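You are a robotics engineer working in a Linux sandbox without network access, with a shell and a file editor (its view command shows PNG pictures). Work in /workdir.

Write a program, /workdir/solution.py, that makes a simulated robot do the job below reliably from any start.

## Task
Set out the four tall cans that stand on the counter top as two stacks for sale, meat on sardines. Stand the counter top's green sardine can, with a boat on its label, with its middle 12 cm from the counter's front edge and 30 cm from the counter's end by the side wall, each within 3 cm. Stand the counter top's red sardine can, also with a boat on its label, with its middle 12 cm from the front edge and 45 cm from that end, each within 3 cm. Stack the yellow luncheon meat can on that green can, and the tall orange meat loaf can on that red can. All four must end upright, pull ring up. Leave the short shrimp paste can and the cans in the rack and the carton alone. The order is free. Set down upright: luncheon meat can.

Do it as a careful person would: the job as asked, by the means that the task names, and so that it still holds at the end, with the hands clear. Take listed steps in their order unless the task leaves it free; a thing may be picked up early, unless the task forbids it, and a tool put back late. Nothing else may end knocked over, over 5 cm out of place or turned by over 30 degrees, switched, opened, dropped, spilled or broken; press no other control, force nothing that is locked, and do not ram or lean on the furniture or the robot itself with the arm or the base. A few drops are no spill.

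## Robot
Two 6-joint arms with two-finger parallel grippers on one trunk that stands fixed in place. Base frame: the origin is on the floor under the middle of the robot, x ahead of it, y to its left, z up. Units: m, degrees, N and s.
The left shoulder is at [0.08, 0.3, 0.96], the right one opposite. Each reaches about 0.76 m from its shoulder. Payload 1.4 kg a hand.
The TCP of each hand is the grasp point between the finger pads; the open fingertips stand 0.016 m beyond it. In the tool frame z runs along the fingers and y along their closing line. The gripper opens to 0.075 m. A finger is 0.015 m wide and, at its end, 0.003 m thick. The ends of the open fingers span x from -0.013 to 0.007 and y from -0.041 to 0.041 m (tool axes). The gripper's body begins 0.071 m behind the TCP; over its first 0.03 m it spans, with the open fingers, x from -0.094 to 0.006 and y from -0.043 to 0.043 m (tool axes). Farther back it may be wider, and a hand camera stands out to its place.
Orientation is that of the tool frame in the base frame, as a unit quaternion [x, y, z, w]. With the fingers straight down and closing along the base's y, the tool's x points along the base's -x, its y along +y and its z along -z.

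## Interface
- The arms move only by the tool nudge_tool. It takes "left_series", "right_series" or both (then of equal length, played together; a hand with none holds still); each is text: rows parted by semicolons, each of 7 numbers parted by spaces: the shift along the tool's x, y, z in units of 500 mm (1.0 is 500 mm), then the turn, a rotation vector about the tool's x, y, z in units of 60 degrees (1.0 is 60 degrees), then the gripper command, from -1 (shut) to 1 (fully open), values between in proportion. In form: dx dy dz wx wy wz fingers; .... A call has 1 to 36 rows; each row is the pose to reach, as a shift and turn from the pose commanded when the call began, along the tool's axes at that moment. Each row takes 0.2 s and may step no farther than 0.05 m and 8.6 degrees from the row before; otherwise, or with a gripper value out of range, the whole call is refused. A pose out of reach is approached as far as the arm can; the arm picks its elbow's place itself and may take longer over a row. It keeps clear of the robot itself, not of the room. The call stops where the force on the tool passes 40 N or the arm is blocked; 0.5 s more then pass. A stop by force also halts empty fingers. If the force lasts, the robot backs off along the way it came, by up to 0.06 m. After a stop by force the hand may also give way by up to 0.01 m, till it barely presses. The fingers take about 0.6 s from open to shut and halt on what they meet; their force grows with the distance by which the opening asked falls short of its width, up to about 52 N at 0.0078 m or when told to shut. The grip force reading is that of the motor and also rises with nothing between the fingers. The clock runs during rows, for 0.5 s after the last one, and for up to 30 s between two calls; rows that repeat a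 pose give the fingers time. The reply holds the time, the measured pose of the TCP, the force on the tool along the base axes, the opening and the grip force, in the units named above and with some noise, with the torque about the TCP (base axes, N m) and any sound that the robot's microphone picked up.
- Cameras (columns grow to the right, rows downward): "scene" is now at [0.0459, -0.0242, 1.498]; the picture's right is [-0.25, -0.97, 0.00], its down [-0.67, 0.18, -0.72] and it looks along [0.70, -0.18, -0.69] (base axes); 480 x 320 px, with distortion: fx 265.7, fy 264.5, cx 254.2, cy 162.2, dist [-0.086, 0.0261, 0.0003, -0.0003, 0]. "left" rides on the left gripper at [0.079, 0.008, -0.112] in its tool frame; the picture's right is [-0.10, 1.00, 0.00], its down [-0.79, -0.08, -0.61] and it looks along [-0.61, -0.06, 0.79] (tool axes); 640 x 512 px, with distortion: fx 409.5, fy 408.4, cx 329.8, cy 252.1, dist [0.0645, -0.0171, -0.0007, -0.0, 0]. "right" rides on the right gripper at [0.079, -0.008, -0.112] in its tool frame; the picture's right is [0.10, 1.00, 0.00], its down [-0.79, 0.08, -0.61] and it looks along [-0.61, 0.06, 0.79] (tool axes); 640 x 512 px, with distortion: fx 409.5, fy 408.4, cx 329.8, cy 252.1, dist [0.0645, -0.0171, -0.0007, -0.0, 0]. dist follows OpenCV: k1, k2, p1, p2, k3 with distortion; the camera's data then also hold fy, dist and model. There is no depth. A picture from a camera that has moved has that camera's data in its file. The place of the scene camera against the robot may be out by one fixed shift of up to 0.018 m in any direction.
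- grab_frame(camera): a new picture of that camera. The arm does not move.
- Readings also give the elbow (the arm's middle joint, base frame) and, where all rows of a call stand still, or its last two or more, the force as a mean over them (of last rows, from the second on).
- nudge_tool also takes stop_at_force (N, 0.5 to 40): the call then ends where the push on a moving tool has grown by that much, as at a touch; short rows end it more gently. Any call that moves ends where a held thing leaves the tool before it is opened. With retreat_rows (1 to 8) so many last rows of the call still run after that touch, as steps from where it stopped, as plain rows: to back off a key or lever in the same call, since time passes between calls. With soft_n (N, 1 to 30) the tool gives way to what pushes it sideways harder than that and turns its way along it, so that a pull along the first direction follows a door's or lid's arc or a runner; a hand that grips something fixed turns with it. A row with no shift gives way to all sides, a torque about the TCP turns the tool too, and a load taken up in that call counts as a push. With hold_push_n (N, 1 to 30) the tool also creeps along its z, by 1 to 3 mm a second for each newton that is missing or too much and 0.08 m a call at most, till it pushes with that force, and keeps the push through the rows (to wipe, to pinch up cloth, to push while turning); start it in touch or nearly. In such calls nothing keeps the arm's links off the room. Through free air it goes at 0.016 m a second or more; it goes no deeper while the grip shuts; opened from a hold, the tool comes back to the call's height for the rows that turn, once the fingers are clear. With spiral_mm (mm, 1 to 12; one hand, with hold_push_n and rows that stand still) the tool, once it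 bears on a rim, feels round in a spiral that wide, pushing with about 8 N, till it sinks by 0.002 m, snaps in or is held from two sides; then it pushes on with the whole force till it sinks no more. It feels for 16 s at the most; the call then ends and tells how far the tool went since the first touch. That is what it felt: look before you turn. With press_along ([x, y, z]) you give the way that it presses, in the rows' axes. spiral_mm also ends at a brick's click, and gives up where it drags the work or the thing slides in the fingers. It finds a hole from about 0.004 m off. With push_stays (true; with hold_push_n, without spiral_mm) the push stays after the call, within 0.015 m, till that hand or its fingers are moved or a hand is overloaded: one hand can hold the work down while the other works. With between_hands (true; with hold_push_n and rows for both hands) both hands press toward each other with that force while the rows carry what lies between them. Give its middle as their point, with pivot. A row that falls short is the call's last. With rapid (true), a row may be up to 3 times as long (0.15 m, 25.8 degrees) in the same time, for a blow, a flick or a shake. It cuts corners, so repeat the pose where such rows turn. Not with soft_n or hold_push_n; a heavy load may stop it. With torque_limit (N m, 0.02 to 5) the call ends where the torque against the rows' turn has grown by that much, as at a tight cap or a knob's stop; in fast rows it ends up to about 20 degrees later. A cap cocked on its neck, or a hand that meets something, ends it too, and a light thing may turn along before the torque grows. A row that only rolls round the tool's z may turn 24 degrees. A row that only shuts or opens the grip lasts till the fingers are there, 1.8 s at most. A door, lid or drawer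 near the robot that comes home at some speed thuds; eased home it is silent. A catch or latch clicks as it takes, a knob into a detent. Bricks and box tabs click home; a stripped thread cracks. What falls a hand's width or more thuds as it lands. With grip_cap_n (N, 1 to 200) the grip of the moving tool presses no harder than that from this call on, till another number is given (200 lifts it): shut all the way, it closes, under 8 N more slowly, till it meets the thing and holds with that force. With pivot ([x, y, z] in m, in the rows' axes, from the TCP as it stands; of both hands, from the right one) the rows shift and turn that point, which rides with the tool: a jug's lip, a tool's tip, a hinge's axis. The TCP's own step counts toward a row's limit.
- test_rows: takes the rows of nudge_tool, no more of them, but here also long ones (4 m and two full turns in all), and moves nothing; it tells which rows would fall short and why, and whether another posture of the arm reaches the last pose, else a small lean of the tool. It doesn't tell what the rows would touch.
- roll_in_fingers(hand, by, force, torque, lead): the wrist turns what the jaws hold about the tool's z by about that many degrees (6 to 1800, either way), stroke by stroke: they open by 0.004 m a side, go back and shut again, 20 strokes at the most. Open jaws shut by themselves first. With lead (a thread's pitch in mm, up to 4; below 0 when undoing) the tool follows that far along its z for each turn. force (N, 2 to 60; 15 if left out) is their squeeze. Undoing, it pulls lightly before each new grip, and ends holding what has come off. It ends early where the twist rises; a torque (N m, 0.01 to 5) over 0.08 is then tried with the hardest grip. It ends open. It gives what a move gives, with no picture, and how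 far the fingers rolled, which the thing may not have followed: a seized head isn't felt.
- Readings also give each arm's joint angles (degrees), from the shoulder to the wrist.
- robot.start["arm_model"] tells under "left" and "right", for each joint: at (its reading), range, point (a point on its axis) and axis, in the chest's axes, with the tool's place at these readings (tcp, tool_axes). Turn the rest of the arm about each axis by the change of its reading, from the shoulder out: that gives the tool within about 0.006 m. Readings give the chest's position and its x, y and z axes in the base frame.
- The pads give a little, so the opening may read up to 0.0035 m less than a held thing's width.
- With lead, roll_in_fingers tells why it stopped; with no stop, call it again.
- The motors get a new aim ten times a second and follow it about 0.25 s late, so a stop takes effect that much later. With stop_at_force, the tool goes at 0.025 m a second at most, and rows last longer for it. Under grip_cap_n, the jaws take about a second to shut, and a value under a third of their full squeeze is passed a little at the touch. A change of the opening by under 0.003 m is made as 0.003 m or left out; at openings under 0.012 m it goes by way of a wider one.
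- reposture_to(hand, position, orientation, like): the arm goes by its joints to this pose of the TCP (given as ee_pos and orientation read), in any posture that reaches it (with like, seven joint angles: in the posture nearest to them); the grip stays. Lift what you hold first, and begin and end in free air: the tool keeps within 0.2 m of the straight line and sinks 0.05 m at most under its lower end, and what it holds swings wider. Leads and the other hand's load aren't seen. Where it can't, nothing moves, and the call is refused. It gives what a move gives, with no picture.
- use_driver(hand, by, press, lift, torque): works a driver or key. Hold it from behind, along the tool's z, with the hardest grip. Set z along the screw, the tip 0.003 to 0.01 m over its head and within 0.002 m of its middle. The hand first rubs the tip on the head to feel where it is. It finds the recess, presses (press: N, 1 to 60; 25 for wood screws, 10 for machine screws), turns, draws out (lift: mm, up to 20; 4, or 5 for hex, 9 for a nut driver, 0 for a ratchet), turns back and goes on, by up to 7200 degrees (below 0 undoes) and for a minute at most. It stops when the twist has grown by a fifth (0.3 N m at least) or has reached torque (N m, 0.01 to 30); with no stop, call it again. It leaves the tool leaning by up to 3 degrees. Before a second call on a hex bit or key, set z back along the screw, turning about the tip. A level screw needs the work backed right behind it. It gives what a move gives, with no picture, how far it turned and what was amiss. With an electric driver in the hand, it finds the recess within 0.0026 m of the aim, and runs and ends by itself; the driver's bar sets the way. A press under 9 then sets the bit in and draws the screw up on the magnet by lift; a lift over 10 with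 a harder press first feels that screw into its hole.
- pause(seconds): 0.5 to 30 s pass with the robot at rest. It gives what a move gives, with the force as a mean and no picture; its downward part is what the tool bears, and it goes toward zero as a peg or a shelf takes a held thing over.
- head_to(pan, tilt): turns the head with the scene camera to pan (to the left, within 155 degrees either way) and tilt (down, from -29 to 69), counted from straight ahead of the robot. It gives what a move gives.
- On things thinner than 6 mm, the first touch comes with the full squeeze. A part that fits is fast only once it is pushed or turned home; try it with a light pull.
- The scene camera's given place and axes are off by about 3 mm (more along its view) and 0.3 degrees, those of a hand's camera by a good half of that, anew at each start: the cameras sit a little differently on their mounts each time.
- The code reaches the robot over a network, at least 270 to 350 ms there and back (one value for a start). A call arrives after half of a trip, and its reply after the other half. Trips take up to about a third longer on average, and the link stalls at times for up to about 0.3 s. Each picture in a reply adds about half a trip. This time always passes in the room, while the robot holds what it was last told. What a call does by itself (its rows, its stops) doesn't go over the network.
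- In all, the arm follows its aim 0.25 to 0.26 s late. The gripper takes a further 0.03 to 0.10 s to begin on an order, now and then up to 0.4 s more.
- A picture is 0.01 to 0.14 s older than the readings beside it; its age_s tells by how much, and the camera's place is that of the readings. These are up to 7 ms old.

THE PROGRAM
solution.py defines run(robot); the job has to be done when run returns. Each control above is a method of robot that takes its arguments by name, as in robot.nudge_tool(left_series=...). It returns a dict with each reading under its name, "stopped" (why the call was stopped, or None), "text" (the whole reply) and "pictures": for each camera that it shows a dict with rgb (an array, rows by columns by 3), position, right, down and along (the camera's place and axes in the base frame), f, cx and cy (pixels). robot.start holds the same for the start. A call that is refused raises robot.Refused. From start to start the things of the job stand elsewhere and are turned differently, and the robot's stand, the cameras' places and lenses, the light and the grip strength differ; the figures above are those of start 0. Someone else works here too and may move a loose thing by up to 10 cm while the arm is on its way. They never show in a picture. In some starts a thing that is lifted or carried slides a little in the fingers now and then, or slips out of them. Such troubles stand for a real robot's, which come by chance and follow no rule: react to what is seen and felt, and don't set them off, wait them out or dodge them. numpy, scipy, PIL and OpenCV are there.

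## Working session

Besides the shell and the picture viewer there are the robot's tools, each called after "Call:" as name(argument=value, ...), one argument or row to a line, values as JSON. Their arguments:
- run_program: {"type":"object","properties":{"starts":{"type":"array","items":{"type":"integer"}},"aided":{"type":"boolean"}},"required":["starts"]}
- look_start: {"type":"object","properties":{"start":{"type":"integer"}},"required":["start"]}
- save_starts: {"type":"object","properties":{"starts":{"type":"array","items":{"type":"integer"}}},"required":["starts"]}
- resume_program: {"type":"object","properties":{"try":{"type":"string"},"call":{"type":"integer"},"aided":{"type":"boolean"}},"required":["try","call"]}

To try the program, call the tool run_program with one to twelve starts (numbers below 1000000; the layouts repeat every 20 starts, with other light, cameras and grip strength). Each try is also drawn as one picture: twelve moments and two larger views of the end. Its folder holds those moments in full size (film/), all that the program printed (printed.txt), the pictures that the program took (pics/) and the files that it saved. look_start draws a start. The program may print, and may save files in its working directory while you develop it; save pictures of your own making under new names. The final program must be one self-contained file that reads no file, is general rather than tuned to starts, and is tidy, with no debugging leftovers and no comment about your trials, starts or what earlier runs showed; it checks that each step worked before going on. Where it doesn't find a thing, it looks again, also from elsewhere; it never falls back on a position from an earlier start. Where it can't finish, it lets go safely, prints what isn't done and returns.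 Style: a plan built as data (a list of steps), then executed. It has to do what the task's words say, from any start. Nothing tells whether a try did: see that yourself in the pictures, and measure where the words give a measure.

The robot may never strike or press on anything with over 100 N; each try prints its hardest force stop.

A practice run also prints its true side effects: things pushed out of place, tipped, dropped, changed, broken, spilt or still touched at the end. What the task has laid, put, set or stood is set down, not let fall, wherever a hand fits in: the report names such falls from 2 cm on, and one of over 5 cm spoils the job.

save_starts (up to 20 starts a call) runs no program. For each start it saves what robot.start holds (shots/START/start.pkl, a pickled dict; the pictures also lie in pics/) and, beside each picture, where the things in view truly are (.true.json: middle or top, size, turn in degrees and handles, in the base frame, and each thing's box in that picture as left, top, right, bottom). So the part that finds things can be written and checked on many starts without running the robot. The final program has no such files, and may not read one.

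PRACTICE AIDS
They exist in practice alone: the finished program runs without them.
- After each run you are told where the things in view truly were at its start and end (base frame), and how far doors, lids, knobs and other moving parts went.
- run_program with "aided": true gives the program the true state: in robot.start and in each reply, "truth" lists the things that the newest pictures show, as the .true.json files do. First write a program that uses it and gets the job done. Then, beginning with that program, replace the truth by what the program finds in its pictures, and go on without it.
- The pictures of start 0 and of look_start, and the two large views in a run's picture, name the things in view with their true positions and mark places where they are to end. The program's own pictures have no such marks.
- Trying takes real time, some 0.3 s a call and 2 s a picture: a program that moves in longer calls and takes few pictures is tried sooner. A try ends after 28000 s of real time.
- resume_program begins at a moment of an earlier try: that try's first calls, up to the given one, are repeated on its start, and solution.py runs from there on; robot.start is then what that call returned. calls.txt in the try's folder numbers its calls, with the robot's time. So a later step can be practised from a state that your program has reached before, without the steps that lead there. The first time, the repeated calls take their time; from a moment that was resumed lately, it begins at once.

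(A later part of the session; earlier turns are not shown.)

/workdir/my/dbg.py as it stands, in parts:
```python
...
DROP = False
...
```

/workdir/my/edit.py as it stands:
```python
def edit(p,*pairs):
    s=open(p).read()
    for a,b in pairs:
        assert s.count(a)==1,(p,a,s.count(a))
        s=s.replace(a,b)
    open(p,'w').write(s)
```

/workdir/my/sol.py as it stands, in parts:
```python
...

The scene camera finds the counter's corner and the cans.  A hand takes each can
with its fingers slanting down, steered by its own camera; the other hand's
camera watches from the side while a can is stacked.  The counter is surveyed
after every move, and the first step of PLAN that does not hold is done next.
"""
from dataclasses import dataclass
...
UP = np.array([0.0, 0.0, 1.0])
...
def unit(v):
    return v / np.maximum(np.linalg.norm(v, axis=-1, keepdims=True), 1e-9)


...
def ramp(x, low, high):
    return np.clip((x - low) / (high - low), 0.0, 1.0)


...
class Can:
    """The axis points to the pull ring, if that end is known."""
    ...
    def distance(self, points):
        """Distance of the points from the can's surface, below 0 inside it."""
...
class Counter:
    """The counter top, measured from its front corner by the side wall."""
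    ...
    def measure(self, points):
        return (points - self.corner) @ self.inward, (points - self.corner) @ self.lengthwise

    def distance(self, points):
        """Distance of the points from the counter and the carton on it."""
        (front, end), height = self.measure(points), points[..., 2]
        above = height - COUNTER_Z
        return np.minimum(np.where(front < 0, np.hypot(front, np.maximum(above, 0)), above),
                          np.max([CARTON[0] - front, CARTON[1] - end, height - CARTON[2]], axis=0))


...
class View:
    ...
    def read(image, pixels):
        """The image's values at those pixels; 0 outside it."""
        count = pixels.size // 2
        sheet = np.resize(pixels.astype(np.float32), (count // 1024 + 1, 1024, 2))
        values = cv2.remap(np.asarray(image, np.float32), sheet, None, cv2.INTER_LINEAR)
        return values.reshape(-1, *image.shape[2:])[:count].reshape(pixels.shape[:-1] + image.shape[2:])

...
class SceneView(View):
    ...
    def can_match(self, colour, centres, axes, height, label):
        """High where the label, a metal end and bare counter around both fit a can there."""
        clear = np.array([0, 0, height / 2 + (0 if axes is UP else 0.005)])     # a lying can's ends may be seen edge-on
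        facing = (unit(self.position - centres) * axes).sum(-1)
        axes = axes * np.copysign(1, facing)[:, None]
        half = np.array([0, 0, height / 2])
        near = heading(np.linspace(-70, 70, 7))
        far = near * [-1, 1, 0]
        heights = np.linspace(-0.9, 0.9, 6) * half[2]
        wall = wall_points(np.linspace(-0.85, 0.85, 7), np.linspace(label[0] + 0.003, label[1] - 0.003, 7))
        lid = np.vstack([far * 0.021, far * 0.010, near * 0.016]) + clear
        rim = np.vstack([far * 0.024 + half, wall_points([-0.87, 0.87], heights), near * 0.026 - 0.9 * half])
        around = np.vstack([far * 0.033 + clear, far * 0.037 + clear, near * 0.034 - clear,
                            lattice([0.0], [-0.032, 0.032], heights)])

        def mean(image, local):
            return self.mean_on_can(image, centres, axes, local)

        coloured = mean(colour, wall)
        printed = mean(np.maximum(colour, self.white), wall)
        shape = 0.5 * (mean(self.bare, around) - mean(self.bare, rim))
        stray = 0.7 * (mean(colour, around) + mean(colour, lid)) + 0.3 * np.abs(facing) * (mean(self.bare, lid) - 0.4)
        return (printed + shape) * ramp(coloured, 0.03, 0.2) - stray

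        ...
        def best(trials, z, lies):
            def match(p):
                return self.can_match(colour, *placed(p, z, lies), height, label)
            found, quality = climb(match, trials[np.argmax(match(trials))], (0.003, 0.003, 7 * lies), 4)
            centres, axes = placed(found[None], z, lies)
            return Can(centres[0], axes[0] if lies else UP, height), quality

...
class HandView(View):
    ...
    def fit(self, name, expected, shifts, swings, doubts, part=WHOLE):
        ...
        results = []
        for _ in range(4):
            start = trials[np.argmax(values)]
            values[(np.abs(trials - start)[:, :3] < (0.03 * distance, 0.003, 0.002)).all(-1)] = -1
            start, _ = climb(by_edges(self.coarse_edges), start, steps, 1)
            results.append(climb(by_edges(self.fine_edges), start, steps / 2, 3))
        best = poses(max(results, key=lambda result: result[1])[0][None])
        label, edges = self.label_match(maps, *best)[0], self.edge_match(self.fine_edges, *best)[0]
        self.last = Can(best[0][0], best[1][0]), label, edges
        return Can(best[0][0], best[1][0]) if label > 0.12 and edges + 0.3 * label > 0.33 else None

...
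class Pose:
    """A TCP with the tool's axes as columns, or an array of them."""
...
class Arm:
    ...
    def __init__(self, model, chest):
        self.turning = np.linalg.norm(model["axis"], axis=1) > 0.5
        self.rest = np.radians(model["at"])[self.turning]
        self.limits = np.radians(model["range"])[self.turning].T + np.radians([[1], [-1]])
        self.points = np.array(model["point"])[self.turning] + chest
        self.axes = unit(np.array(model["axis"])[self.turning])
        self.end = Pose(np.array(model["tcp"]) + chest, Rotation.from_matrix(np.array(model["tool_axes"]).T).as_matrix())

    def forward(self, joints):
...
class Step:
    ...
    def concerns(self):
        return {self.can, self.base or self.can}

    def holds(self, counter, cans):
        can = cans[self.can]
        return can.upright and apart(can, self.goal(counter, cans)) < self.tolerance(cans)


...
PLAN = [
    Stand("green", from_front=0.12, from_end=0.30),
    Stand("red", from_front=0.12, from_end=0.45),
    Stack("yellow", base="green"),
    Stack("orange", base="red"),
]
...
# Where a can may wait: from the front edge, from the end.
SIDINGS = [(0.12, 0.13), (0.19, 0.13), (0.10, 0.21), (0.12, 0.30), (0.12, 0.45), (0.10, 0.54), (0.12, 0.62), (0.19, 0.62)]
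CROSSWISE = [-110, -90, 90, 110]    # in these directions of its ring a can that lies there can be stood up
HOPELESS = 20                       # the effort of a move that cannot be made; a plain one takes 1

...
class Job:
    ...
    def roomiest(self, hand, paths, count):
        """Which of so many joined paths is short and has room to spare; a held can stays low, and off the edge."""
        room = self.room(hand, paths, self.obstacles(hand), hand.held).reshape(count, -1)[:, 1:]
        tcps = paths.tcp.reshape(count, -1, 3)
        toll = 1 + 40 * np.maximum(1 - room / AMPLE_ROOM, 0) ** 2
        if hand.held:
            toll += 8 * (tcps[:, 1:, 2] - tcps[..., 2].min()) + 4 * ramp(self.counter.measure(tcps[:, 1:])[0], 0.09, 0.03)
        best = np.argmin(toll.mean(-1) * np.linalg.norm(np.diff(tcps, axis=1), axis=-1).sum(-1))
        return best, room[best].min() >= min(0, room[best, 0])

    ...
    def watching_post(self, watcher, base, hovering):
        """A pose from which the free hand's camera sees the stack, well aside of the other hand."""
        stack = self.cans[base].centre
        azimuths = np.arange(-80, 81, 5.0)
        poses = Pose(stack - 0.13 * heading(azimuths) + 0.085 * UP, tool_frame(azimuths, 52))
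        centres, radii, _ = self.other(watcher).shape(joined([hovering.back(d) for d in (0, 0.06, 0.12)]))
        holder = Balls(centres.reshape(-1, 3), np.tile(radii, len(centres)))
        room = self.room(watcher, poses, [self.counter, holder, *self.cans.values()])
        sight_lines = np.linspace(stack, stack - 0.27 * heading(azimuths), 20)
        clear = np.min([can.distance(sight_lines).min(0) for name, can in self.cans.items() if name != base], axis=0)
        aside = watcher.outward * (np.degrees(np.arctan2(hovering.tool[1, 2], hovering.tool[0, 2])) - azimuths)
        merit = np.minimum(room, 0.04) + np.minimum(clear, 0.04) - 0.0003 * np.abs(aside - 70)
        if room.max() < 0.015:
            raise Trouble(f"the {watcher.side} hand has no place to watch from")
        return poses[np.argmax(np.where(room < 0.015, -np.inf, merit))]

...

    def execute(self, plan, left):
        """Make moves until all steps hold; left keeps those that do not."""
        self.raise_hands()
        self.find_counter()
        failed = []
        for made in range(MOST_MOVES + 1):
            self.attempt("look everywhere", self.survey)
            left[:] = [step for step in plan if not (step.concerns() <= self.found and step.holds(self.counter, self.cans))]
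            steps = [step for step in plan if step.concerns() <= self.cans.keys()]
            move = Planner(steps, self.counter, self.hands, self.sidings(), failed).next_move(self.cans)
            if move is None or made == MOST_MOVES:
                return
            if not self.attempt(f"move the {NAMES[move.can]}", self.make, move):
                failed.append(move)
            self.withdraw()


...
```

Call:
run_program(
  starts=[12,18,23,35],
  aided=true,
)

```text
start 12: the program ran to its end; ended at 753 s after 359 calls; force stops 0; side effects: none; picture: runs/018_start12/film.png
truly, at the start (base frame, m): boat-label sardine can middle [0.547, -0.066, 0.964], turned 79.0 degrees; counter top top [0.62, 0.35, 0.92], turned -90.0 degrees; boat-label sardine can middle [0.525, 0.25, 0.964], turned 124.0 degrees; luncheon meat can middle [0.577, 0.035, 0.964], turned -152.0 degrees; meat loaf can middle [0.58, 0.17, 0.964], turned -90.0 degrees; card drawer middle [0.498, 0.632, 0.848], slid to 0.0 (shut 0.0, open 0.28); price card middle [0.68, -0.15, 0.92], turned -82.0 degrees; sardine carton front flap middle [0.643, 0.6, 0.983], turned to 248.0 degrees (shut 0.0, open 252.0)
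truly, at the end (base frame, m): boat-label sardine can middle [0.46, 0.042, 0.964], turned 64.0 degrees; counter top top [0.62, 0.35, 0.92], turned -90.0 degrees; boat-label sardine can middle [0.46, 0.171, 0.964], turned 179.0 degrees; luncheon meat can middle [0.462, 0.041, 1.051], turned 56.0 degrees; meat loaf can middle [0.461, 0.171, 1.051], turned -59.0 degrees
truly, parts that move: card drawer slides from 0 (shut) to 280 (open) mm: 0 at the start, 0 to 0 on the way, 0 at the end; sardine carton front flap turns from 0 (shut) to 252 (open) degrees: 248 at the start, 248 to 248 on the way, 248 at the end; cloth drawer slides from 0 (shut) to 280 (open) mm: 0 at the start, 0 to 0 on the way, 0 at the end; sardine carton right flap turns from 0 (shut) to 194 (open) degrees: 186 at the start, 186 to 186 on the way, 186 at the end
155s DROP yellow
Could not move the luncheon meat can: the right hand stopped: stopped in row 8 (right hand): the held thing left the tool; the commanded pose is now the measured one.
371s RING 0.335
Both stacks stand.
END t 752 green [2.0, 10.0] red [2.0, -11.0] y-g [2.0, -1.0, 87.0] o-r [1.0, 0.0, 87.0] [0, 0, 0, 0]

start 18: the program ran to its end; ended at 882 s after 427 calls; force stops 0; side effects: loaf box tipped; loaf box was dropped, not set down; picture: runs/018_start18/film.png
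truly, at the start (base frame, m): boat-label sardine can middle [0.538, -0.131, 0.964], turned -163.0 degrees; counter top top [0.62, 0.25, 0.92], turned -90.0 degrees; boat-label sardine can middle [0.53, 0.187, 0.964], turned -14.0 degrees; luncheon meat can middle [0.565, -0.032, 0.964], turned -73.0 degrees; meat loaf can middle [0.589, 0.079, 0.964], turned -43.0 degrees; card drawer middle [0.498, 0.532, 0.848], slid to 0.0 (shut 0.0, open 0.28); sardine carton front flap middle [0.643, 0.5, 0.983], turned to 248.0 degrees (shut 0.0, open 252.0); cloth drawer middle [0.498, -0.041, 0.848], slid to 0.0 (shut 0.0, open 0.28); sardine carton right flap middle [0.755, 0.329, 1.017], turned to 186.0 degrees (shut 0.0, open 194.0)
truly, at the end (base frame, m): boat-label sardine can middle [0.462, -0.071, 0.964], turned -164.0 degrees; counter top top [0.62, 0.25, 0.92], turned -90.0 degrees; boat-label sardine can middle [0.462, 0.086, 0.964], turned -15.0 degrees; luncheon meat can middle [0.462, -0.071, 1.051], turned -54.0 degrees; meat loaf can middle [0.647, 0.03, 0.947], turned -128.0 degrees; card drawer middle [0.498, 0.532, 0.848], slid to 0.0 (shut 0.0, open 0.28); sardine carton front flap middle [0.643, 0.5, 0.983], turned to 248.0 degrees (shut 0.0, open 252.0); price card middle [0.68, -0.25, 0.92], turned -82.0 degrees
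truly, parts that move: card drawer slides from 0 (shut) to 280 (open) mm: 0 at the start, 0 to 0 on the way, 0 at the end; sardine carton front flap turns from 0 (shut) to 252 (open) degrees: 248 at the start, 248 to 248 on the way, 248 at the end; cloth drawer slides from 0 (shut) to 280 (open) mm: 0 at the start, 0 to 0 on the way, 0 at the end; sardine carton right flap turns from 0 (shut) to 194 (open) degrees: 186 at the start, 186 to 186 on the way, 186 at the end
134s    TRUE moved yellow [465.0, 71.0, 964.0] -> [505.0, 26.0, 964.0] 0
134s    TRUE moved yellow [505.0, 26.0, 964.0] -> [525.0, 3.0, 964.0] 0
Could not move the luncheon meat can: the left hand's camera does not see the luncheon meat can.
166s DROP yellow
Could not move the luncheon meat can: the luncheon meat can is not in the fingers.
315s DROP yellow
Could not move the luncheon meat can: the luncheon meat can is not in the fingers.
415s DROP orange
Could not move the meat loaf can: the meat loaf can is not in the fingers.
Could not move the meat loaf can: the left hand's camera does not see the meat loaf can.
Could not move the meat loaf can: the left hand's camera does not see the meat loaf can.
Not done: stack the meat loaf can on the red sardine can.
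END t 881 green [4.0, -3.0] red [4.0, 4.0] y-g [0.0, 0.0, 87.0] o-r [185.0, -56.0, -17.0] [0, 0, 0, 90]

start 23: the program ran to its end; ended at 794 s after 375 calls; force stops 0; side effects: none; picture: runs/018_start23/film.png
truly, at the start (base frame, m): boat-label sardine can middle [0.537, -0.115, 0.964], turned 22.0 degrees; boat-label sardine can middle [0.534, 0.229, 0.964], turned -143.0 degrees; luncheon meat can middle [0.574, 0.001, 0.964], turned -26.0 degrees; meat loaf can middle [0.587, 0.106, 0.964], turned -63.0 degrees; card drawer middle [0.498, 0.582, 0.848], slid to 0.0 (shut 0.0, open 0.28); price card middle [0.68, -0.2, 0.92], turned -82.0 degrees; sardine carton front flap middle [0.643, 0.55, 0.983], turned to 248.0 degrees (shut 0.0, open 252.0); cloth drawer middle [0.498, 0.009, 0.848], slid to 0.0 (shut 0.0, open 0.28)
truly, at the end (base frame, m): boat-label sardine can middle [0.459, -0.027, 0.964], turned 38.0 degrees; counter top top [0.62, 0.3, 0.92], turned -90.0 degrees; boat-label sardine can middle [0.465, 0.14, 0.964], turned -118.0 degrees; luncheon meat can middle [0.459, -0.027, 1.051], turned -70.0 degrees; meat loaf can middle [0.466, 0.14, 1.051], turned -24.0 degrees; card drawer middle [0.498, 0.582, 0.848], slid to 0.0 (shut 0.0, open 0.28); sardine carton front flap middle [0.643, 0.55, 0.983], turned to 248.0 degrees (shut 0.0, open 252.0); price card middle [0.68, -0.2, 0.92], turned -82.0 degrees
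truly, parts that move: card drawer slides from 0 (shut) to 280 (open) mm: 0 at the start, 0 to 0 on the way, 0 at the end; sardine carton front flap turns from 0 (shut) to 252 (open) degrees: 248 at the start, 248 to 248 on the way, 248 at the end; cloth drawer slides from 0 (shut) to 280 (open) mm: 0 at the start, 0 to 0 on the way, 0 at the end; sardine carton right flap turns from 0 (shut) to 194 (open) degrees: 186 at the start, 186 to 186 on the way, 186 at the end
79s    TRUE moved green [537.0, -115.0, 964.0] -> [540.0, -170.0, 964.0] 0
79s    TRUE moved green [540.0, -170.0, 964.0] -> [543.0, -207.0, 964.0] 0
Could not move the green sardine can: the right hand's camera does not see the green sardine can.
166s DROP orange
172s    TRUE moved green [461.0, -11.0, 964.0] -> [455.0, -20.0, 964.0] 0
172s    TRUE moved red [466.0, 120.0, 964.0] -> [460.0, 120.0, 964.0] 0
Could not move the meat loaf can: the meat loaf can is not in the fingers.
Could not move the luncheon meat can: the left hand has no clear way.
451s RING 0.207
Could not move the meat loaf can: its pull ring is at the other end.
Both stacks stand.
END t 793 green [1.0, -9.0] red [7.0, 8.0] y-g [0.0, 0.0, 87.0] o-r [1.0, 0.0, 87.0] [0, 0, 0, 0]

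start 35: the program ran to its end; ended at 238 s after 123 calls; force stops 0; side effects: loaf box tipped; loaf box was dropped, not set down; picture: runs/018_start35/film.png
truly, at the start (base frame, m): boat-label sardine can middle [0.545, -0.135, 0.964], turned -126.0 degrees; counter top top [0.62, 0.25, 0.92], turned -90.0 degrees; boat-label sardine can middle [0.576, 0.173, 0.964], turned -15.0 degrees; luncheon meat can middle [0.6, -0.048, 0.964], turned -143.0 degrees; meat loaf can middle [0.599, 0.07, 0.964], turned 44.0 degrees; card drawer middle [0.498, 0.532, 0.848], slid to 0.0 (shut 0.0, open 0.28); sardine carton front flap middle [0.643, 0.5, 0.983], turned to 248.0 degrees (shut 0.0, open 252.0); cloth drawer middle [0.498, -0.041, 0.848], slid to 0.0 (shut 0.0, open 0.28)
truly, at the end (base frame, m): boat-label sardine can middle [0.463, -0.056, 0.964], turned -141.0 degrees; counter top top [0.62, 0.25, 0.92], turned -90.0 degrees; boat-label sardine can middle [0.465, 0.083, 0.964], turned -5.0 degrees; luncheon meat can middle [0.464, -0.057, 1.051], turned -164.0 degrees; meat loaf can middle [0.617, 0.307, 0.947], turned -119.0 degrees; card drawer middle [0.498, 0.532, 0.848], slid to 0.0 (shut 0.0, open 0.28); sardine carton front flap middle [0.643, 0.5, 0.983], turned to 248.0 degrees (shut 0.0, open 252.0); price card middle [0.68, -0.25, 0.92], turned -82.0 degrees
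truly, parts that move: card drawer slides from 0 (shut) to 280 (open) mm: 0 at the start, 0 to 0 on the way, 0 at the end; sardine carton front flap turns from 0 (shut) to 252 (open) degrees: 248 at the start, 248 to 248 on the way, 248 at the end; cloth drawer slides from 0 (shut) to 280 (open) mm: 0 at the start, 0 to 0 on the way, 0 at the end; sardine carton right flap turns from 0 (shut) to 194 (open) degrees: 186 at the start, 186 to 186 on the way, 186 at the end
150s DROP orange
156s    TRUE moved red [464.0, 77.0, 964.0] -> [465.0, 83.0, 964.0] 0
Could not move the meat loaf can: the meat loaf can is not in the fingers.
Not done: stack the meat loaf can on the red sardine can.
END t 237 green [5.0, 12.0] red [7.0, 1.0] y-g [1.0, -1.0, 87.0] o-r [152.0, 224.0, -17.0] [0, 0, 0, 90]
```

```bash
cd /workdir && cp -r src old/src5 && awk 'length>120 {print FILENAME": "FNR": "length}' src/*.py && python3 - <<'E'
import ast,re,collections
s=open('my/sol.py').read()
t=ast.parse(s)
names=collections.Counter(re.findall(r'[A-Za-z_][A-Za-z_0-9]*',s))
defs=set()
for n in ast.walk(t):
    if isinstance(n,(ast.FunctionDef,ast.ClassDef)): defs.add(n.name)
    if isinstance(n,ast.Name) and isinstance(n.ctx,ast.Store): defs.add(n.id)
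    if isinstance(n,ast.Attribute) and isinstance(n.ctx,ast.Store): defs.add(n.attr)
    if isinstance(n,ast.arg): defs.add(n.arg)
    if isinstance(n,ast.alias): defs.add(n.asname or n.name)
print([d for d in defs if names[d]<2])
# locals stored but never loaded, unused arguments
for f in ast.walk(t):
    if isinstance(f,ast.FunctionDef):
        st={n.id for n in ast.walk(f) if isinstance(n,ast.Name) and isinstance(n.ctx,ast.Store)}|{a.arg for a in f.args.args}
        ld={n.id for n in ast.walk(f) if isinstance(n,ast.Name) and isinstance(n.ctx,ast.Load)}
        u=st-ld-{'_','self'}
        if u: print(f.name,u)
E
```

```text
src/c_arm.py: 79: 121
src/d_plan.py: 74: 122
src/e_job.py: 146: 122
src/e_job.py: 412: 124
['__getitem__']
visible {'points'}
goal {'cans'}
goal {'counter'}
tolerance {'cans'}
```

```bash
cd /workdir && python3 - <<'E'
import sys; sys.path.insert(0,'my')
from edit import edit
edit('src/a_head.py',
('''The scene camera finds the counter's corner and the cans.  A hand takes each can
with its fingers slanting down, steered by its own camera; the other hand's
camera watches from the side while a can is stacked.  The counter is surveyed
after every move, and the first step of PLAN that does not hold is done next.
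''','''PLAN lists the steps.  The scene camera finds the counter's corner and the cans,
and finds them anew after every move, which tells what steps hold.  The planner
picks the next move: a step, or setting aside a can that is in the way, or
standing up one that lies.  A hand takes each can with its fingers slanting down,
steered by its own camera; the other hand's camera watches from the side while a
can is stacked.  Units are metres, degrees and newtons unless noted.
'''))
edit('src/b_vision.py',
('''        self.last = Can(best[0][0], best[1][0]), label, edges
''',''),
('''        clear = np.array([0, 0, height / 2 + (0 if axes is UP else 0.005)])     # a lying can's ends may be seen edge-on
        facing = (unit(self.position - centres) * axes).sum(-1)
        axes = axes * np.copysign(1, facing)[:, None]
        half = np.array([0, 0, height / 2])
''','''        half = height / 2 * UP
        clear = half if axes[..., 2].all() else half + 0.005 * UP   # the ends of a can that lies may be seen edge-on
        facing = (unit(self.position - centres) * axes).sum(-1)
        axes = axes * np.copysign(1, facing)[:, None]
'''))
edit('src/c_arm.py',
('''        self.end = Pose(np.array(model["tcp"]) + chest, Rotation.from_matrix(np.array(model["tool_axes"]).T).as_matrix())
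''','''        tool = Rotation.from_matrix(np.array(model["tool_axes"]).T).as_matrix()
        self.end = Pose(np.array(model["tcp"]) + chest, tool)
'''))
edit('src/d_plan.py',
('''SIDINGS = [(0.12, 0.13), (0.19, 0.13), (0.10, 0.21), (0.12, 0.30), (0.12, 0.45), (0.10, 0.54), (0.12, 0.62), (0.19, 0.62)]
''','''SIDINGS = [(0.12, 0.13), (0.19, 0.13), (0.10, 0.21), (0.12, 0.30),
           (0.12, 0.45), (0.10, 0.54), (0.12, 0.62), (0.19, 0.62)]
'''))
edit('src/e_job.py',
('''            toll += 8 * (tcps[:, 1:, 2] - tcps[..., 2].min()) + 4 * ramp(self.counter.measure(tcps[:, 1:])[0], 0.09, 0.03)
''','''            from_front, _ = self.counter.measure(tcps[:, 1:])
            toll += 8 * (tcps[:, 1:, 2] - tcps[..., 2].min()) + 4 * ramp(from_front, 0.09, 0.03)
'''),
('''            left[:] = [step for step in plan if not (step.concerns() <= self.found and step.holds(self.counter, self.cans))]
''','''            left[:] = [step for step in plan if not self.seen_to_hold(step)]
'''),
('''    def execute(self, plan, left):
''','''    def seen_to_hold(self, step):
        return step.concerns() <= self.found and step.holds(self.counter, self.cans)

    def execute(self, plan, left):
'''),
('''        clear = np.min([can.distance(sight_lines).min(0) for name, can in self.cans.items() if name != base], axis=0)
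''','''        others = [can for name, can in self.cans.items() if name != base]
        clear = np.min([can.distance(sight_lines).min(0) for can in others], axis=0, initial=0.04)
'''),
('''np.minimum(room, 0.04) + np.minimum(clear, 0.04) - ''','''np.minimum(room, 0.04) + clear - '''))
E
cat > my/build.sh <<'E'
cd /workdir; cat src/[a-z]_*.py > my/sol.py
spy() { sed 's/^        return Can(best\[0\]\[0\], best\[1\]\[0\]) if label/        self.last = Can(best[0][0], best[1][0]), label, edges\n&/' my/sol.py | cat - my/dbg.py; }
if [ "$1" = dbg ]; then spy > solution.py; fi
if [ "$1" = drop ]; then spy | sed 's/^DROP = False/DROP = True/' > solution.py; fi
if [ "$1" = final ]; then cp my/sol.py solution.py; fi
E
sh my/build.sh dbg; grep -c "self.last" solution.py; sh my/build.sh final; grep -c "self.last" solution.py; awk 'length>120' solution.py; python3 -c "import solution; print('ok')"; rm -rf __pycache__; wc -l solution.py; grep -n "open(\|truth\|pickle" solution.py
```

```text
2
0
ok
1440 solution.py
```

Call:
run_program(
  starts=[100,101,102,103,104,105,106,107,108,109],
  aided=false,
)

```text
start 100: the program ran to its end; ended at 334 s after 165 calls; force stops 0; side effects: none; picture: runs/019_start100/film.png
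truly, at the start (base frame, m): boat-label sardine can middle [0.601, -0.169, 0.964], turned 29.0 degrees; counter top top [0.67, 0.25, 0.92], turned -90.0 degrees; boat-label sardine can middle [0.623, 0.152, 0.964], turned -160.0 degrees; luncheon meat can middle [0.64, -0.057, 0.964], turned 127.0 degrees; meat loaf can middle [0.614, 0.074, 0.964], turned -172.0 degrees; card drawer middle [0.548, 0.532, 0.848], slid to 0.0 (shut 0.0, open 0.28); cloth drawer middle [0.548, -0.041, 0.848], slid to 0.0 (shut 0.0, open 0.28); price card middle [0.73, -0.25, 0.92], turned -82.0 degrees; sardine carton front flap middle [0.693, 0.5, 0.983], turned to 248.0 degrees (shut 0.0, open 252.0); inner cupboard right door middle [0.388, 0.393, 0.455], turned to 0.0 degrees (shut 0.0, open 100.0)
truly, at the end (base frame, m): boat-label sardine can middle [0.514, -0.063, 0.964], turned 33.0 degrees; counter top top [0.67, 0.25, 0.92], turned -90.0 degrees; boat-label sardine can middle [0.516, 0.075, 0.964], turned -156.0 degrees; luncheon meat can middle [0.515, -0.062, 1.051], turned 106.0 degrees; meat loaf can middle [0.518, 0.077, 1.051], turned -172.0 degrees; card drawer middle [0.548, 0.532, 0.848], slid to 0.0 (shut 0.0, open 0.28)
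truly, parts that move: card drawer slides from 0 (shut) to 280 (open) mm: 0 at the start, 0 to 0 on the way, 0 at the end; cloth drawer slides from 0 (shut) to 280 (open) mm: 0 at the start, 0 to 0 on the way, 0 at the end; sardine carton front flap turns from 0 (shut) to 252 (open) degrees: 248 at the start, 248 to 248 on the way, 248 at the end; inner cupboard right door turns from 0 (shut) to 100 (open) degrees: 0 at the start, 0 to 0 on the way, 0 at the end; sardine carton right flap turns from 0 (shut) to 194 (open) degrees: 186 at the start, 186 to 186 on the way, 186 at the end
Could not move the meat loaf can: the right hand's camera does not see the meat loaf can.
Both stacks stand.

start 101: the program ran to its end; ended at 329 s after 168 calls; force stops 0; side effects: none; picture: runs/019_start101/film.png
truly, at the start (base frame, m): boat-label sardine can middle [0.52, -0.086, 0.964], turned -17.0 degrees; counter top top [0.62, 0.3, 0.92], turned -90.0 degrees; boat-label sardine can middle [0.528, 0.203, 0.964], turned 141.0 degrees; luncheon meat can middle [0.58, 0.0, 0.964], turned -90.0 degrees; meat loaf can middle [0.56, 0.111, 0.964], turned -92.0 degrees; card drawer middle [0.498, 0.582, 0.848], slid to 0.0 (shut 0.0, open 0.28); price card middle [0.68, -0.2, 0.92], turned -82.0 degrees; sardine carton front flap middle [0.643, 0.55, 0.983], turned to 248.0 degrees (shut 0.0, open 252.0); cloth drawer middle [0.498, 0.009, 0.848], slid to 0.0 (shut 0.0, open 0.28)
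truly, at the end (base frame, m): boat-label sardine can middle [0.464, -0.02, 0.964], turned -21.0 degrees; counter top top [0.62, 0.3, 0.92], turned -90.0 degrees; boat-label sardine can middle [0.465, 0.131, 0.964], turned 141.0 degrees; luncheon meat can middle [0.465, -0.019, 1.051], turned -135.0 degrees; meat loaf can middle [0.468, 0.132, 1.051], turned -146.0 degrees; card drawer middle [0.498, 0.582, 0.848], slid to 0.0 (shut 0.0, open 0.28); sardine carton front flap middle [0.643, 0.55, 0.983], turned to 248.0 degrees (shut 0.0, open 252.0)
truly, parts that move: card drawer slides from 0 (shut) to 280 (open) mm: 0 at the start, 0 to 0 on the way, 0 at the end; sardine carton front flap turns from 0 (shut) to 252 (open) degrees: 248 at the start, 248 to 248 on the way, 248 at the end; cloth drawer slides from 0 (shut) to 280 (open) mm: 0 at the start, 0 to 0 on the way, 0 at the end; sardine carton right flap turns from 0 (shut) to 194 (open) degrees: 186 at the start, 186 to 186 on the way, 186 at the end
Could not move the green sardine can: the right hand's camera does not see the green sardine can.
Both stacks stand.

start 102: the program ran to its end; ended at 317 s after 168 calls; force stops 0; side effects: none; picture: runs/019_start102/film.png
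truly, at the start (base frame, m): boat-label sardine can middle [0.549, -0.187, 0.964], turned 4.0 degrees; counter top top [0.62, 0.2, 0.92], turned -90.0 degrees; boat-label sardine can middle [0.524, 0.134, 0.964], turned 114.0 degrees; luncheon meat can middle [0.58, -0.1, 0.964], turned -90.0 degrees; meat loaf can middle [0.563, 0.025, 0.964], turned 68.0 degrees; card drawer middle [0.498, 0.482, 0.848], slid to 0.0 (shut 0.0, open 0.28); sardine carton front flap middle [0.643, 0.45, 0.983], turned to 248.0 degrees (shut 0.0, open 252.0)
truly, at the end (base frame, m): boat-label sardine can middle [0.46, -0.118, 0.964], turned 5.0 degrees; counter top top [0.62, 0.2, 0.92], turned -90.0 degrees; boat-label sardine can middle [0.467, 0.019, 0.964], turned 100.0 degrees; luncheon meat can middle [0.461, -0.118, 1.051], turned -127.0 degrees; meat loaf can middle [0.466, 0.022, 1.051], turned 70.0 degrees; card drawer middle [0.498, 0.482, 0.848], slid to 0.0 (shut 0.0, open 0.28); sardine carton front flap middle [0.643, 0.45, 0.983], turned to 248.0 degrees (shut 0.0, open 252.0); cloth drawer middle [0.498, -0.091, 0.848], slid to 0.0 (shut 0.0, open 0.28)
truly, parts that move: card drawer slides from 0 (shut) to 280 (open) mm: 0 at the start, 0 to 0 on the way, 0 at the end; sardine carton front flap turns from 0 (shut) to 252 (open) degrees: 248 at the start, 248 to 248 on the way, 248 at the end; cloth drawer slides from 0 (shut) to 280 (open) mm: 0 at the start, 0 to 0 on the way, 0 at the end; sardine carton right flap turns from 0 (shut) to 194 (open) degrees: 186 at the start, 186 to 186 on the way, 186 at the end
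Could not move the red sardine can: the left hand's camera does not see the red sardine can.
Both stacks stand.

start 103: the program ran to its end; ended at 269 s after 138 calls; force stops 0; side effects: none; picture: runs/019_start103/film.png
truly, at the start (base frame, m): boat-label sardine can middle [0.537, -0.115, 0.964], turned 22.0 degrees; boat-label sardine can middle [0.534, 0.229, 0.964], turned -143.0 degrees; luncheon meat can middle [0.574, 0.001, 0.964], turned -26.0 degrees; meat loaf can middle [0.587, 0.106, 0.964], turned -63.0 degrees; card drawer middle [0.498, 0.582, 0.848], slid to 0.0 (shut 0.0, open 0.28); price card middle [0.68, -0.2, 0.92], turned -82.0 degrees; sardine carton front flap middle [0.643, 0.55, 0.983], turned to 248.0 degrees (shut 0.0, open 252.0); cloth drawer middle [0.498, 0.009, 0.848], slid to 0.0 (shut 0.0, open 0.28)
truly, at the end (base frame, m): boat-label sardine can middle [0.462, -0.016, 0.964], turned 22.0 degrees; counter top top [0.62, 0.3, 0.92], turned -90.0 degrees; boat-label sardine can middle [0.462, 0.125, 0.964], turned -179.0 degrees; luncheon meat can middle [0.463, -0.015, 1.051], turned -71.0 degrees; meat loaf can middle [0.463, 0.126, 1.051], turned -27.0 degrees; card drawer middle [0.498, 0.582, 0.848], slid to 0.0 (shut 0.0, open 0.28); sardine carton front flap middle [0.643, 0.55, 0.983], turned to 248.0 degrees (shut 0.0, open 252.0)
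truly, parts that move: card drawer slides from 0 (shut) to 280 (open) mm: 0 at the start, 0 to 0 on the way, 0 at the end; sardine carton front flap turns from 0 (shut) to 252 (open) degrees: 248 at the start, 248 to 248 on the way, 248 at the end; cloth drawer slides from 0 (shut) to 280 (open) mm: 0 at the start, 0 to 0 on the way, 0 at the end; sardine carton right flap turns from 0 (shut) to 194 (open) degrees: 186 at the start, 186 to 186 on the way, 186 at the end
Could not move the red sardine can: the left hand's camera does not see the red sardine can.
Both stacks stand.

start 104: the program ran to its end; ended at 262 s after 134 calls; force stops 0; side effects: none; picture: runs/019_start104/film.png
truly, at the start (base frame, m): boat-label sardine can middle [0.563, -0.162, 0.964], turned -148.0 degrees; counter top top [0.62, 0.25, 0.92], turned -90.0 degrees; boat-label sardine can middle [0.557, 0.152, 0.964], turned 77.0 degrees; luncheon meat can middle [0.58, -0.035, 0.964], turned 31.0 degrees; meat loaf can middle [0.592, 0.073, 0.964], turned 167.0 degrees; card drawer middle [0.498, 0.532, 0.848], slid to 0.0 (shut 0.0, open 0.28); sardine carton front flap middle [0.643, 0.5, 0.983], turned to 248.0 degrees (shut 0.0, open 252.0); cloth drawer middle [0.498, -0.041, 0.848], slid to 0.0 (shut 0.0, open 0.28)
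truly, at the end (base frame, m): boat-label sardine can middle [0.46, -0.065, 0.964], turned -148.0 degrees; counter top top [0.62, 0.25, 0.92], turned -90.0 degrees; boat-label sardine can middle [0.464, 0.075, 0.964], turned 78.0 degrees; luncheon meat can middle [0.463, -0.064, 1.051], turned 8.0 degrees; meat loaf can middle [0.462, 0.074, 1.051], turned -163.0 degrees; card drawer middle [0.498, 0.532, 0.848], slid to 0.0 (shut 0.0, open 0.28); sardine carton front flap middle [0.643, 0.5, 0.983], turned to 248.0 degrees (shut 0.0, open 252.0)
truly, parts that move: card drawer slides from 0 (shut) to 280 (open) mm: 0 at the start, 0 to 0 on the way, 0 at the end; sardine carton front flap turns from 0 (shut) to 252 (open) degrees: 248 at the start, 248 to 248 on the way, 248 at the end; cloth drawer slides from 0 (shut) to 280 (open) mm: 0 at the start, 0 to 0 on the way, 0 at the end; sardine carton right flap turns from 0 (shut) to 194 (open) degrees: 186 at the start, 186 to 186 on the way, 186 at the end
Both stacks stand.

start 105: the program ran to its end; ended at 404 s after 207 calls; force stops 0; side effects: none; picture: runs/019_start105/film.png
truly, at the start (base frame, m): boat-label sardine can middle [0.548, -0.133, 0.964], turned -63.0 degrees; counter top top [0.62, 0.25, 0.92], turned -90.0 degrees; boat-label sardine can middle [0.548, 0.188, 0.964], turned -115.0 degrees; luncheon meat can middle [0.568, -0.037, 0.964], turned 97.0 degrees; meat loaf can middle [0.563, 0.082, 0.964], turned 6.0 degrees; card drawer middle [0.498, 0.532, 0.848], slid to 0.0 (shut 0.0, open 0.28); sardine carton front flap middle [0.643, 0.5, 0.983], turned to 248.0 degrees (shut 0.0, open 252.0); cloth drawer middle [0.498, -0.041, 0.848], slid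 to 0.0 (shut 0.0, open 0.28)
truly, at the end (base frame, m): boat-label sardine can middle [0.469, -0.068, 0.964], turned -34.0 degrees; counter top top [0.62, 0.25, 0.92], turned -90.0 degrees; boat-label sardine can middle [0.463, 0.078, 0.964], turned -100.0 degrees; luncheon meat can middle [0.468, -0.074, 1.051], turned 141.0 degrees; meat loaf can middle [0.465, 0.073, 1.051], turned 6.0 degrees; card drawer middle [0.498, 0.532, 0.848], slid to 0.0 (shut 0.0, open 0.28); sardine carton front flap middle [0.643, 0.5, 0.983], turned to 248.0 degrees (shut 0.0, open 252.0)
truly, parts that move: card drawer slides from 0 (shut) to 280 (open) mm: 0 at the start, 0 to 0 on the way, 0 at the end; sardine carton front flap turns from 0 (shut) to 252 (open) degrees: 248 at the start, 248 to 248 on the way, 248 at the end; cloth drawer slides from 0 (shut) to 280 (open) mm: 0 at the start, 0 to 0 on the way, 0 at the end; sardine carton right flap turns from 0 (shut) to 194 (open) degrees: 186 at the start, 186 to 186 on the way, 186 at the end
Could not move the green sardine can: the right hand's camera does not see the green sardine can.
Could not move the green sardine can: the right hand stopped: stopped in row 5 (right hand): the held thing left the tool; the commanded pose is now the measured one.
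Could not move the meat loaf can: the meat loaf can has slid too far down in the fingers.
Both stacks stand.

start 106: the program ran to its end; ended at 285 s after 145 calls; force stops 0; side effects: none; picture: runs/019_start106/film.png
truly, at the start (base frame, m): boat-label sardine can middle [0.603, -0.104, 0.964], turned -149.0 degrees; counter top top [0.67, 0.3, 0.92], turned -90.0 degrees; boat-label sardine can middle [0.59, 0.22, 0.964], turned -90.0 degrees; luncheon meat can middle [0.645, -0.008, 0.964], turned -82.0 degrees; meat loaf can middle [0.644, 0.132, 0.964], turned 118.0 degrees; card drawer middle [0.548, 0.582, 0.848], slid to 0.0 (shut 0.0, open 0.28); cloth drawer middle [0.548, 0.009, 0.848], slid to 0.0 (shut 0.0, open 0.28); price card middle [0.73, -0.2, 0.92], turned -82.0 degrees; spray bottle middle [0.57, 0.14, 0.61], turned -90.0 degrees
truly, at the end (base frame, m): boat-label sardine can middle [0.509, -0.014, 0.964], turned -149.0 degrees; counter top top [0.67, 0.3, 0.92], turned -90.0 degrees; boat-label sardine can middle [0.512, 0.131, 0.964], turned -72.0 degrees; luncheon meat can middle [0.51, -0.014, 1.051], turned -105.0 degrees; meat loaf can middle [0.511, 0.13, 1.051], turned 145.0 degrees; card drawer middle [0.548, 0.582, 0.848], slid to 0.0 (shut 0.0, open 0.28)
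truly, parts that move: card drawer slides from 0 (shut) to 280 (open) mm: 0 at the start, 0 to 0 on the way, 0 at the end; cloth drawer slides from 0 (shut) to 280 (open) mm: 0 at the start, 0 to 0 on the way, 0 at the end; sardine carton right flap turns from 0 (shut) to 194 (open) degrees: 186 at the start, 186 to 186 on the way, 186 at the end; sardine carton front flap turns from 0 (shut) to 252 (open) degrees: 248 at the start, 248 to 248 on the way, 248 at the end
Could not move the red sardine can: the red sardine can has moved.
Both stacks stand.

start 107: the program ran to its end; ended at 416 s after 204 calls; force stops 0; side effects: none; picture: runs/019_start107/film.png
truly, at the start (base frame, m): boat-label sardine can middle [0.539, -0.218, 0.964], turned 124.0 degrees; counter top top [0.62, 0.2, 0.92], turned -90.0 degrees; boat-label sardine can middle [0.527, 0.131, 0.964], turned 164.0 degrees; luncheon meat can middle [0.582, -0.114, 0.964], turned 17.0 degrees; meat loaf can middle [0.568, 0.011, 0.964], turned 46.0 degrees; card drawer middle [0.498, 0.482, 0.848], slid to 0.0 (shut 0.0, open 0.28); sardine carton front flap middle [0.643, 0.45, 0.983], turned to 248.0 degrees (shut 0.0, open 252.0)
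truly, at the end (base frame, m): boat-label sardine can middle [0.468, -0.121, 0.964], turned 123.0 degrees; counter top top [0.62, 0.2, 0.92], turned -90.0 degrees; boat-label sardine can middle [0.465, 0.024, 0.964], turned 164.0 degrees; luncheon meat can middle [0.47, -0.119, 1.051], turned -27.0 degrees; meat loaf can middle [0.466, 0.024, 1.051], turned 54.0 degrees; card drawer middle [0.498, 0.482, 0.848], slid to 0.0 (shut 0.0, open 0.28); sardine carton front flap middle [0.643, 0.45, 0.983], turned to 248.0 degrees (shut 0.0, open 252.0); cloth drawer middle [0.498, -0.091, 0.848], slid to 0.0 (shut 0.0, open 0.28); price card middle [0.68, -0.3, 0.92], turned -82.0 degrees
truly, parts that move: card drawer slides from 0 (shut) to 280 (open) mm: 0 at the start, 0 to 0 on the way, 0 at the end; sardine carton front flap turns from 0 (shut) to 252 (open) degrees: 248 at the start, 248 to 248 on the way, 248 at the end; cloth drawer slides from 0 (shut) to 280 (open) mm: 0 at the start, 0 to 0 on the way, 0 at the end; sardine carton right flap turns from 0 (shut) to 194 (open) degrees: 186 at the start, 186 to 186 on the way, 186 at the end
Not done: stack the meat loaf can on the red sardine can.

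start 108: the program ran to its end; ended at 320 s after 168 calls; force stops 0; side effects: none; picture: runs/019_start108/film.png
truly, at the start (base frame, m): boat-label sardine can middle [0.551, -0.139, 0.964], turned 2.0 degrees; counter top top [0.62, 0.25, 0.92], turned -90.0 degrees; boat-label sardine can middle [0.544, 0.185, 0.964], turned 136.0 degrees; luncheon meat can middle [0.577, -0.058, 0.964], turned -108.0 degrees; meat loaf can middle [0.581, 0.078, 0.964], turned 39.0 degrees; card drawer middle [0.498, 0.532, 0.848], slid to 0.0 (shut 0.0, open 0.28); sardine carton front flap middle [0.643, 0.5, 0.983], turned to 248.0 degrees (shut 0.0, open 252.0); cloth drawer middle [0.498, -0.041, 0.848], slid to 0.0 (shut 0.0, open 0.28)
truly, at the end (base frame, m): boat-label sardine can middle [0.461, -0.063, 0.964], turned -13.0 degrees; counter top top [0.62, 0.25, 0.92], turned -90.0 degrees; boat-label sardine can middle [0.464, 0.079, 0.964], turned 120.0 degrees; luncheon meat can middle [0.461, -0.063, 1.051], turned -153.0 degrees; meat loaf can middle [0.465, 0.08, 1.051], turned 2.0 degrees; card drawer middle [0.498, 0.532, 0.848], slid to 0.0 (shut 0.0, open 0.28); sardine carton front flap middle [0.643, 0.5, 0.983], turned to 248.0 degrees (shut 0.0, open 252.0)
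truly, parts that move: card drawer slides from 0 (shut) to 280 (open) mm: 0 at the start, 0 to 0 on the way, 0 at the end; sardine carton front flap turns from 0 (shut) to 252 (open) degrees: 248 at the start, 248 to 248 on the way, 248 at the end; cloth drawer slides from 0 (shut) to 280 (open) mm: 0 at the start, 0 to 0 on the way, 0 at the end; sardine carton right flap turns from 0 (shut) to 194 (open) degrees: 186 at the start, 186 to 186 on the way, 186 at the end
Could not move the red sardine can: the left hand's camera does not see the red sardine can.
Both stacks stand.

start 109: the program ran to its end; ended at 271 s after 138 calls; force stops 0; side effects: none; picture: runs/019_start109/film.png
truly, at the start (base frame, m): boat-label sardine can middle [0.556, -0.159, 0.964], turned -165.0 degrees; counter top top [0.62, 0.25, 0.92], turned -90.0 degrees; boat-label sardine can middle [0.539, 0.182, 0.964], turned 79.0 degrees; luncheon meat can middle [0.59, -0.031, 0.964], turned -135.0 degrees; meat loaf can middle [0.574, 0.081, 0.964], turned -156.0 degrees; card drawer middle [0.498, 0.532, 0.848], slid to 0.0 (shut 0.0, open 0.28); sardine carton front flap middle [0.643, 0.5, 0.983], turned to 248.0 degrees (shut 0.0, open 252.0); cloth drawer middle [0.498, -0.041, 0.848], slid to 0.0 (shut 0.0, open 0.28)
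truly, at the end (base frame, m): boat-label sardine can middle [0.464, -0.065, 0.964], turned -149.0 degrees; counter top top [0.62, 0.25, 0.92], turned -90.0 degrees; boat-label sardine can middle [0.462, 0.074, 0.964], turned 79.0 degrees; luncheon meat can middle [0.464, -0.067, 1.051], turned -172.0 degrees; meat loaf can middle [0.462, 0.072, 1.051], turned -119.0 degrees; card drawer middle [0.498, 0.532, 0.848], slid to 0.0 (shut 0.0, open 0.28); sardine carton front flap middle [0.643, 0.5, 0.983], turned to 248.0 degrees (shut 0.0, open 252.0); price card middle [0.68, -0.25, 0.92], turned -82.0 degrees
truly, parts that move: card drawer slides from 0 (shut) to 280 (open) mm: 0 at the start, 0 to 0 on the way, 0 at the end; sardine carton front flap turns from 0 (shut) to 252 (open) degrees: 248 at the start, 248 to 248 on the way, 248 at the end; cloth drawer slides from 0 (shut) to 280 (open) mm: 0 at the start, 0 to 0 on the way, 0 at the end; sardine carton right flap turns from 0 (shut) to 194 (open) degrees: 186 at the start, 186 to 186 on the way, 186 at the end
Could not move the green sardine can: the right hand's camera does not see the green sardine can.
Both stacks stand.
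```

View /workdir/runs/019_start107/film.png

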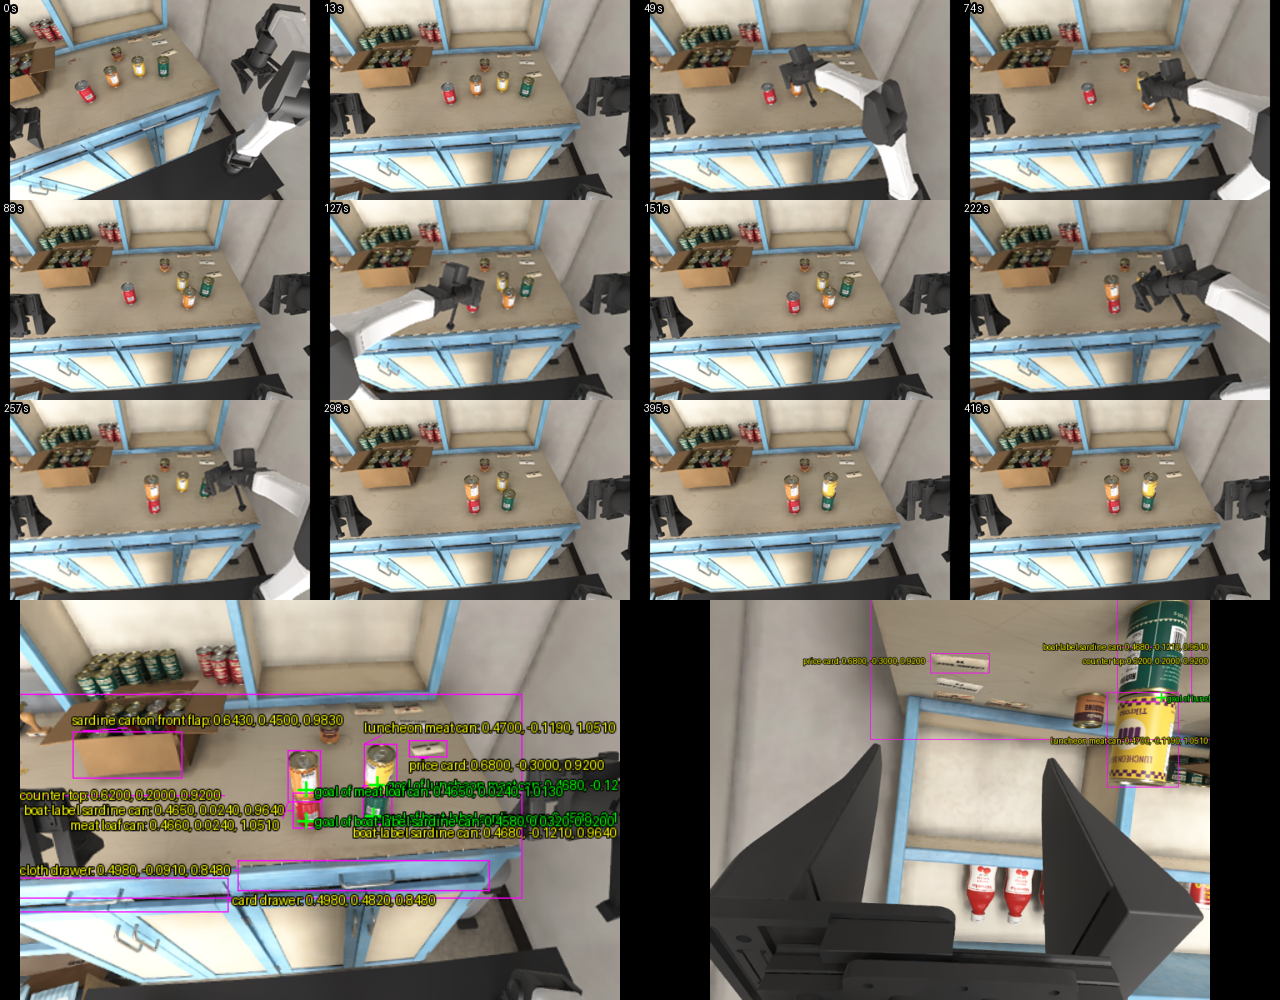

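```bash
cd /workdir && ls runs/019_start107 && ls runs/019_start107/pics | grep png | tail -32 | tr '\n' ' ' && tail -50 runs/019_start107/calls.txt | cut -c1-110
```

```text
calls.txt
film
film.png
pics
printed.txt
solution.py
159_right.png 160_scene.png 162_right.png 164_right.png 177_scene.png 178_scene.png 180_left.png 183_right.png 187_right.png 188_scene.png 190_right.png 192_right.png 194_right.png 196_right.png 198_right.png 199_scene.png 201_right.png 204_right.png 205_right.png 206_left.png 210_right.png 211_left.png 213_right.png 214_left.png 216_right.png 217_left.png 220_right.png 221_left.png 226_scene.png 227_scene.png 229_left.png 232_right.png 155 306.1 s nudge_tool
156 308.8 s nudge_tool
157 309.2 s grab_frame
158 312.9 s nudge_tool
159 320.6 s nudge_tool
160 321.1 s grab_frame
161 322.4 s grab_frame
162 325.0 s nudge_tool
163 325.4 s grab_frame
164 327.9 s nudge_tool
165 328.4 s grab_frame
166 330.8 s nudge_tool
167 331.2 s grab_frame
168 334.1 s nudge_tool
169 334.6 s grab_frame
170 337.0 s nudge_tool
171 337.4 s grab_frame
172 339.3 s grab_frame
173 342.2 s nudge_tool
174 342.5 s grab_frame
175 349.1 s nudge_tool
176 352.6 s nudge_tool
177 353.1 s grab_frame
178 355.5 s grab_frame
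179 357.9 s grab_frame
180 360.7 s nudge_tool
181 362.0 s nudge_tool
182 362.5 s grab_frame
183 364.9 s grab_frame
184 367.6 s nudge_tool
185 368.0 s grab_frame
186 370.2 s grab_frame
187 372.9 s nudge_tool
188 373.3 s grab_frame
189 375.8 s grab_frame
190 378.7 s nudge_tool
191 379.0 s grab_frame
192 381.3 s grab_frame
193 384.6 s nudge_tool
194 387.3 s nudge_tool
195 391.3 s nudge_tool
196 394.7 s nudge_tool
197 395.1 s grab_frame
198 396.9 s grab_frame
199 400.4 s nudge_tool
200 400.8 s grab_frame
201 407.6 s nudge_tool
202 410.2 s nudge_tool
203 410.6 s grab_frame
204 415.4 s nudge_tool
```

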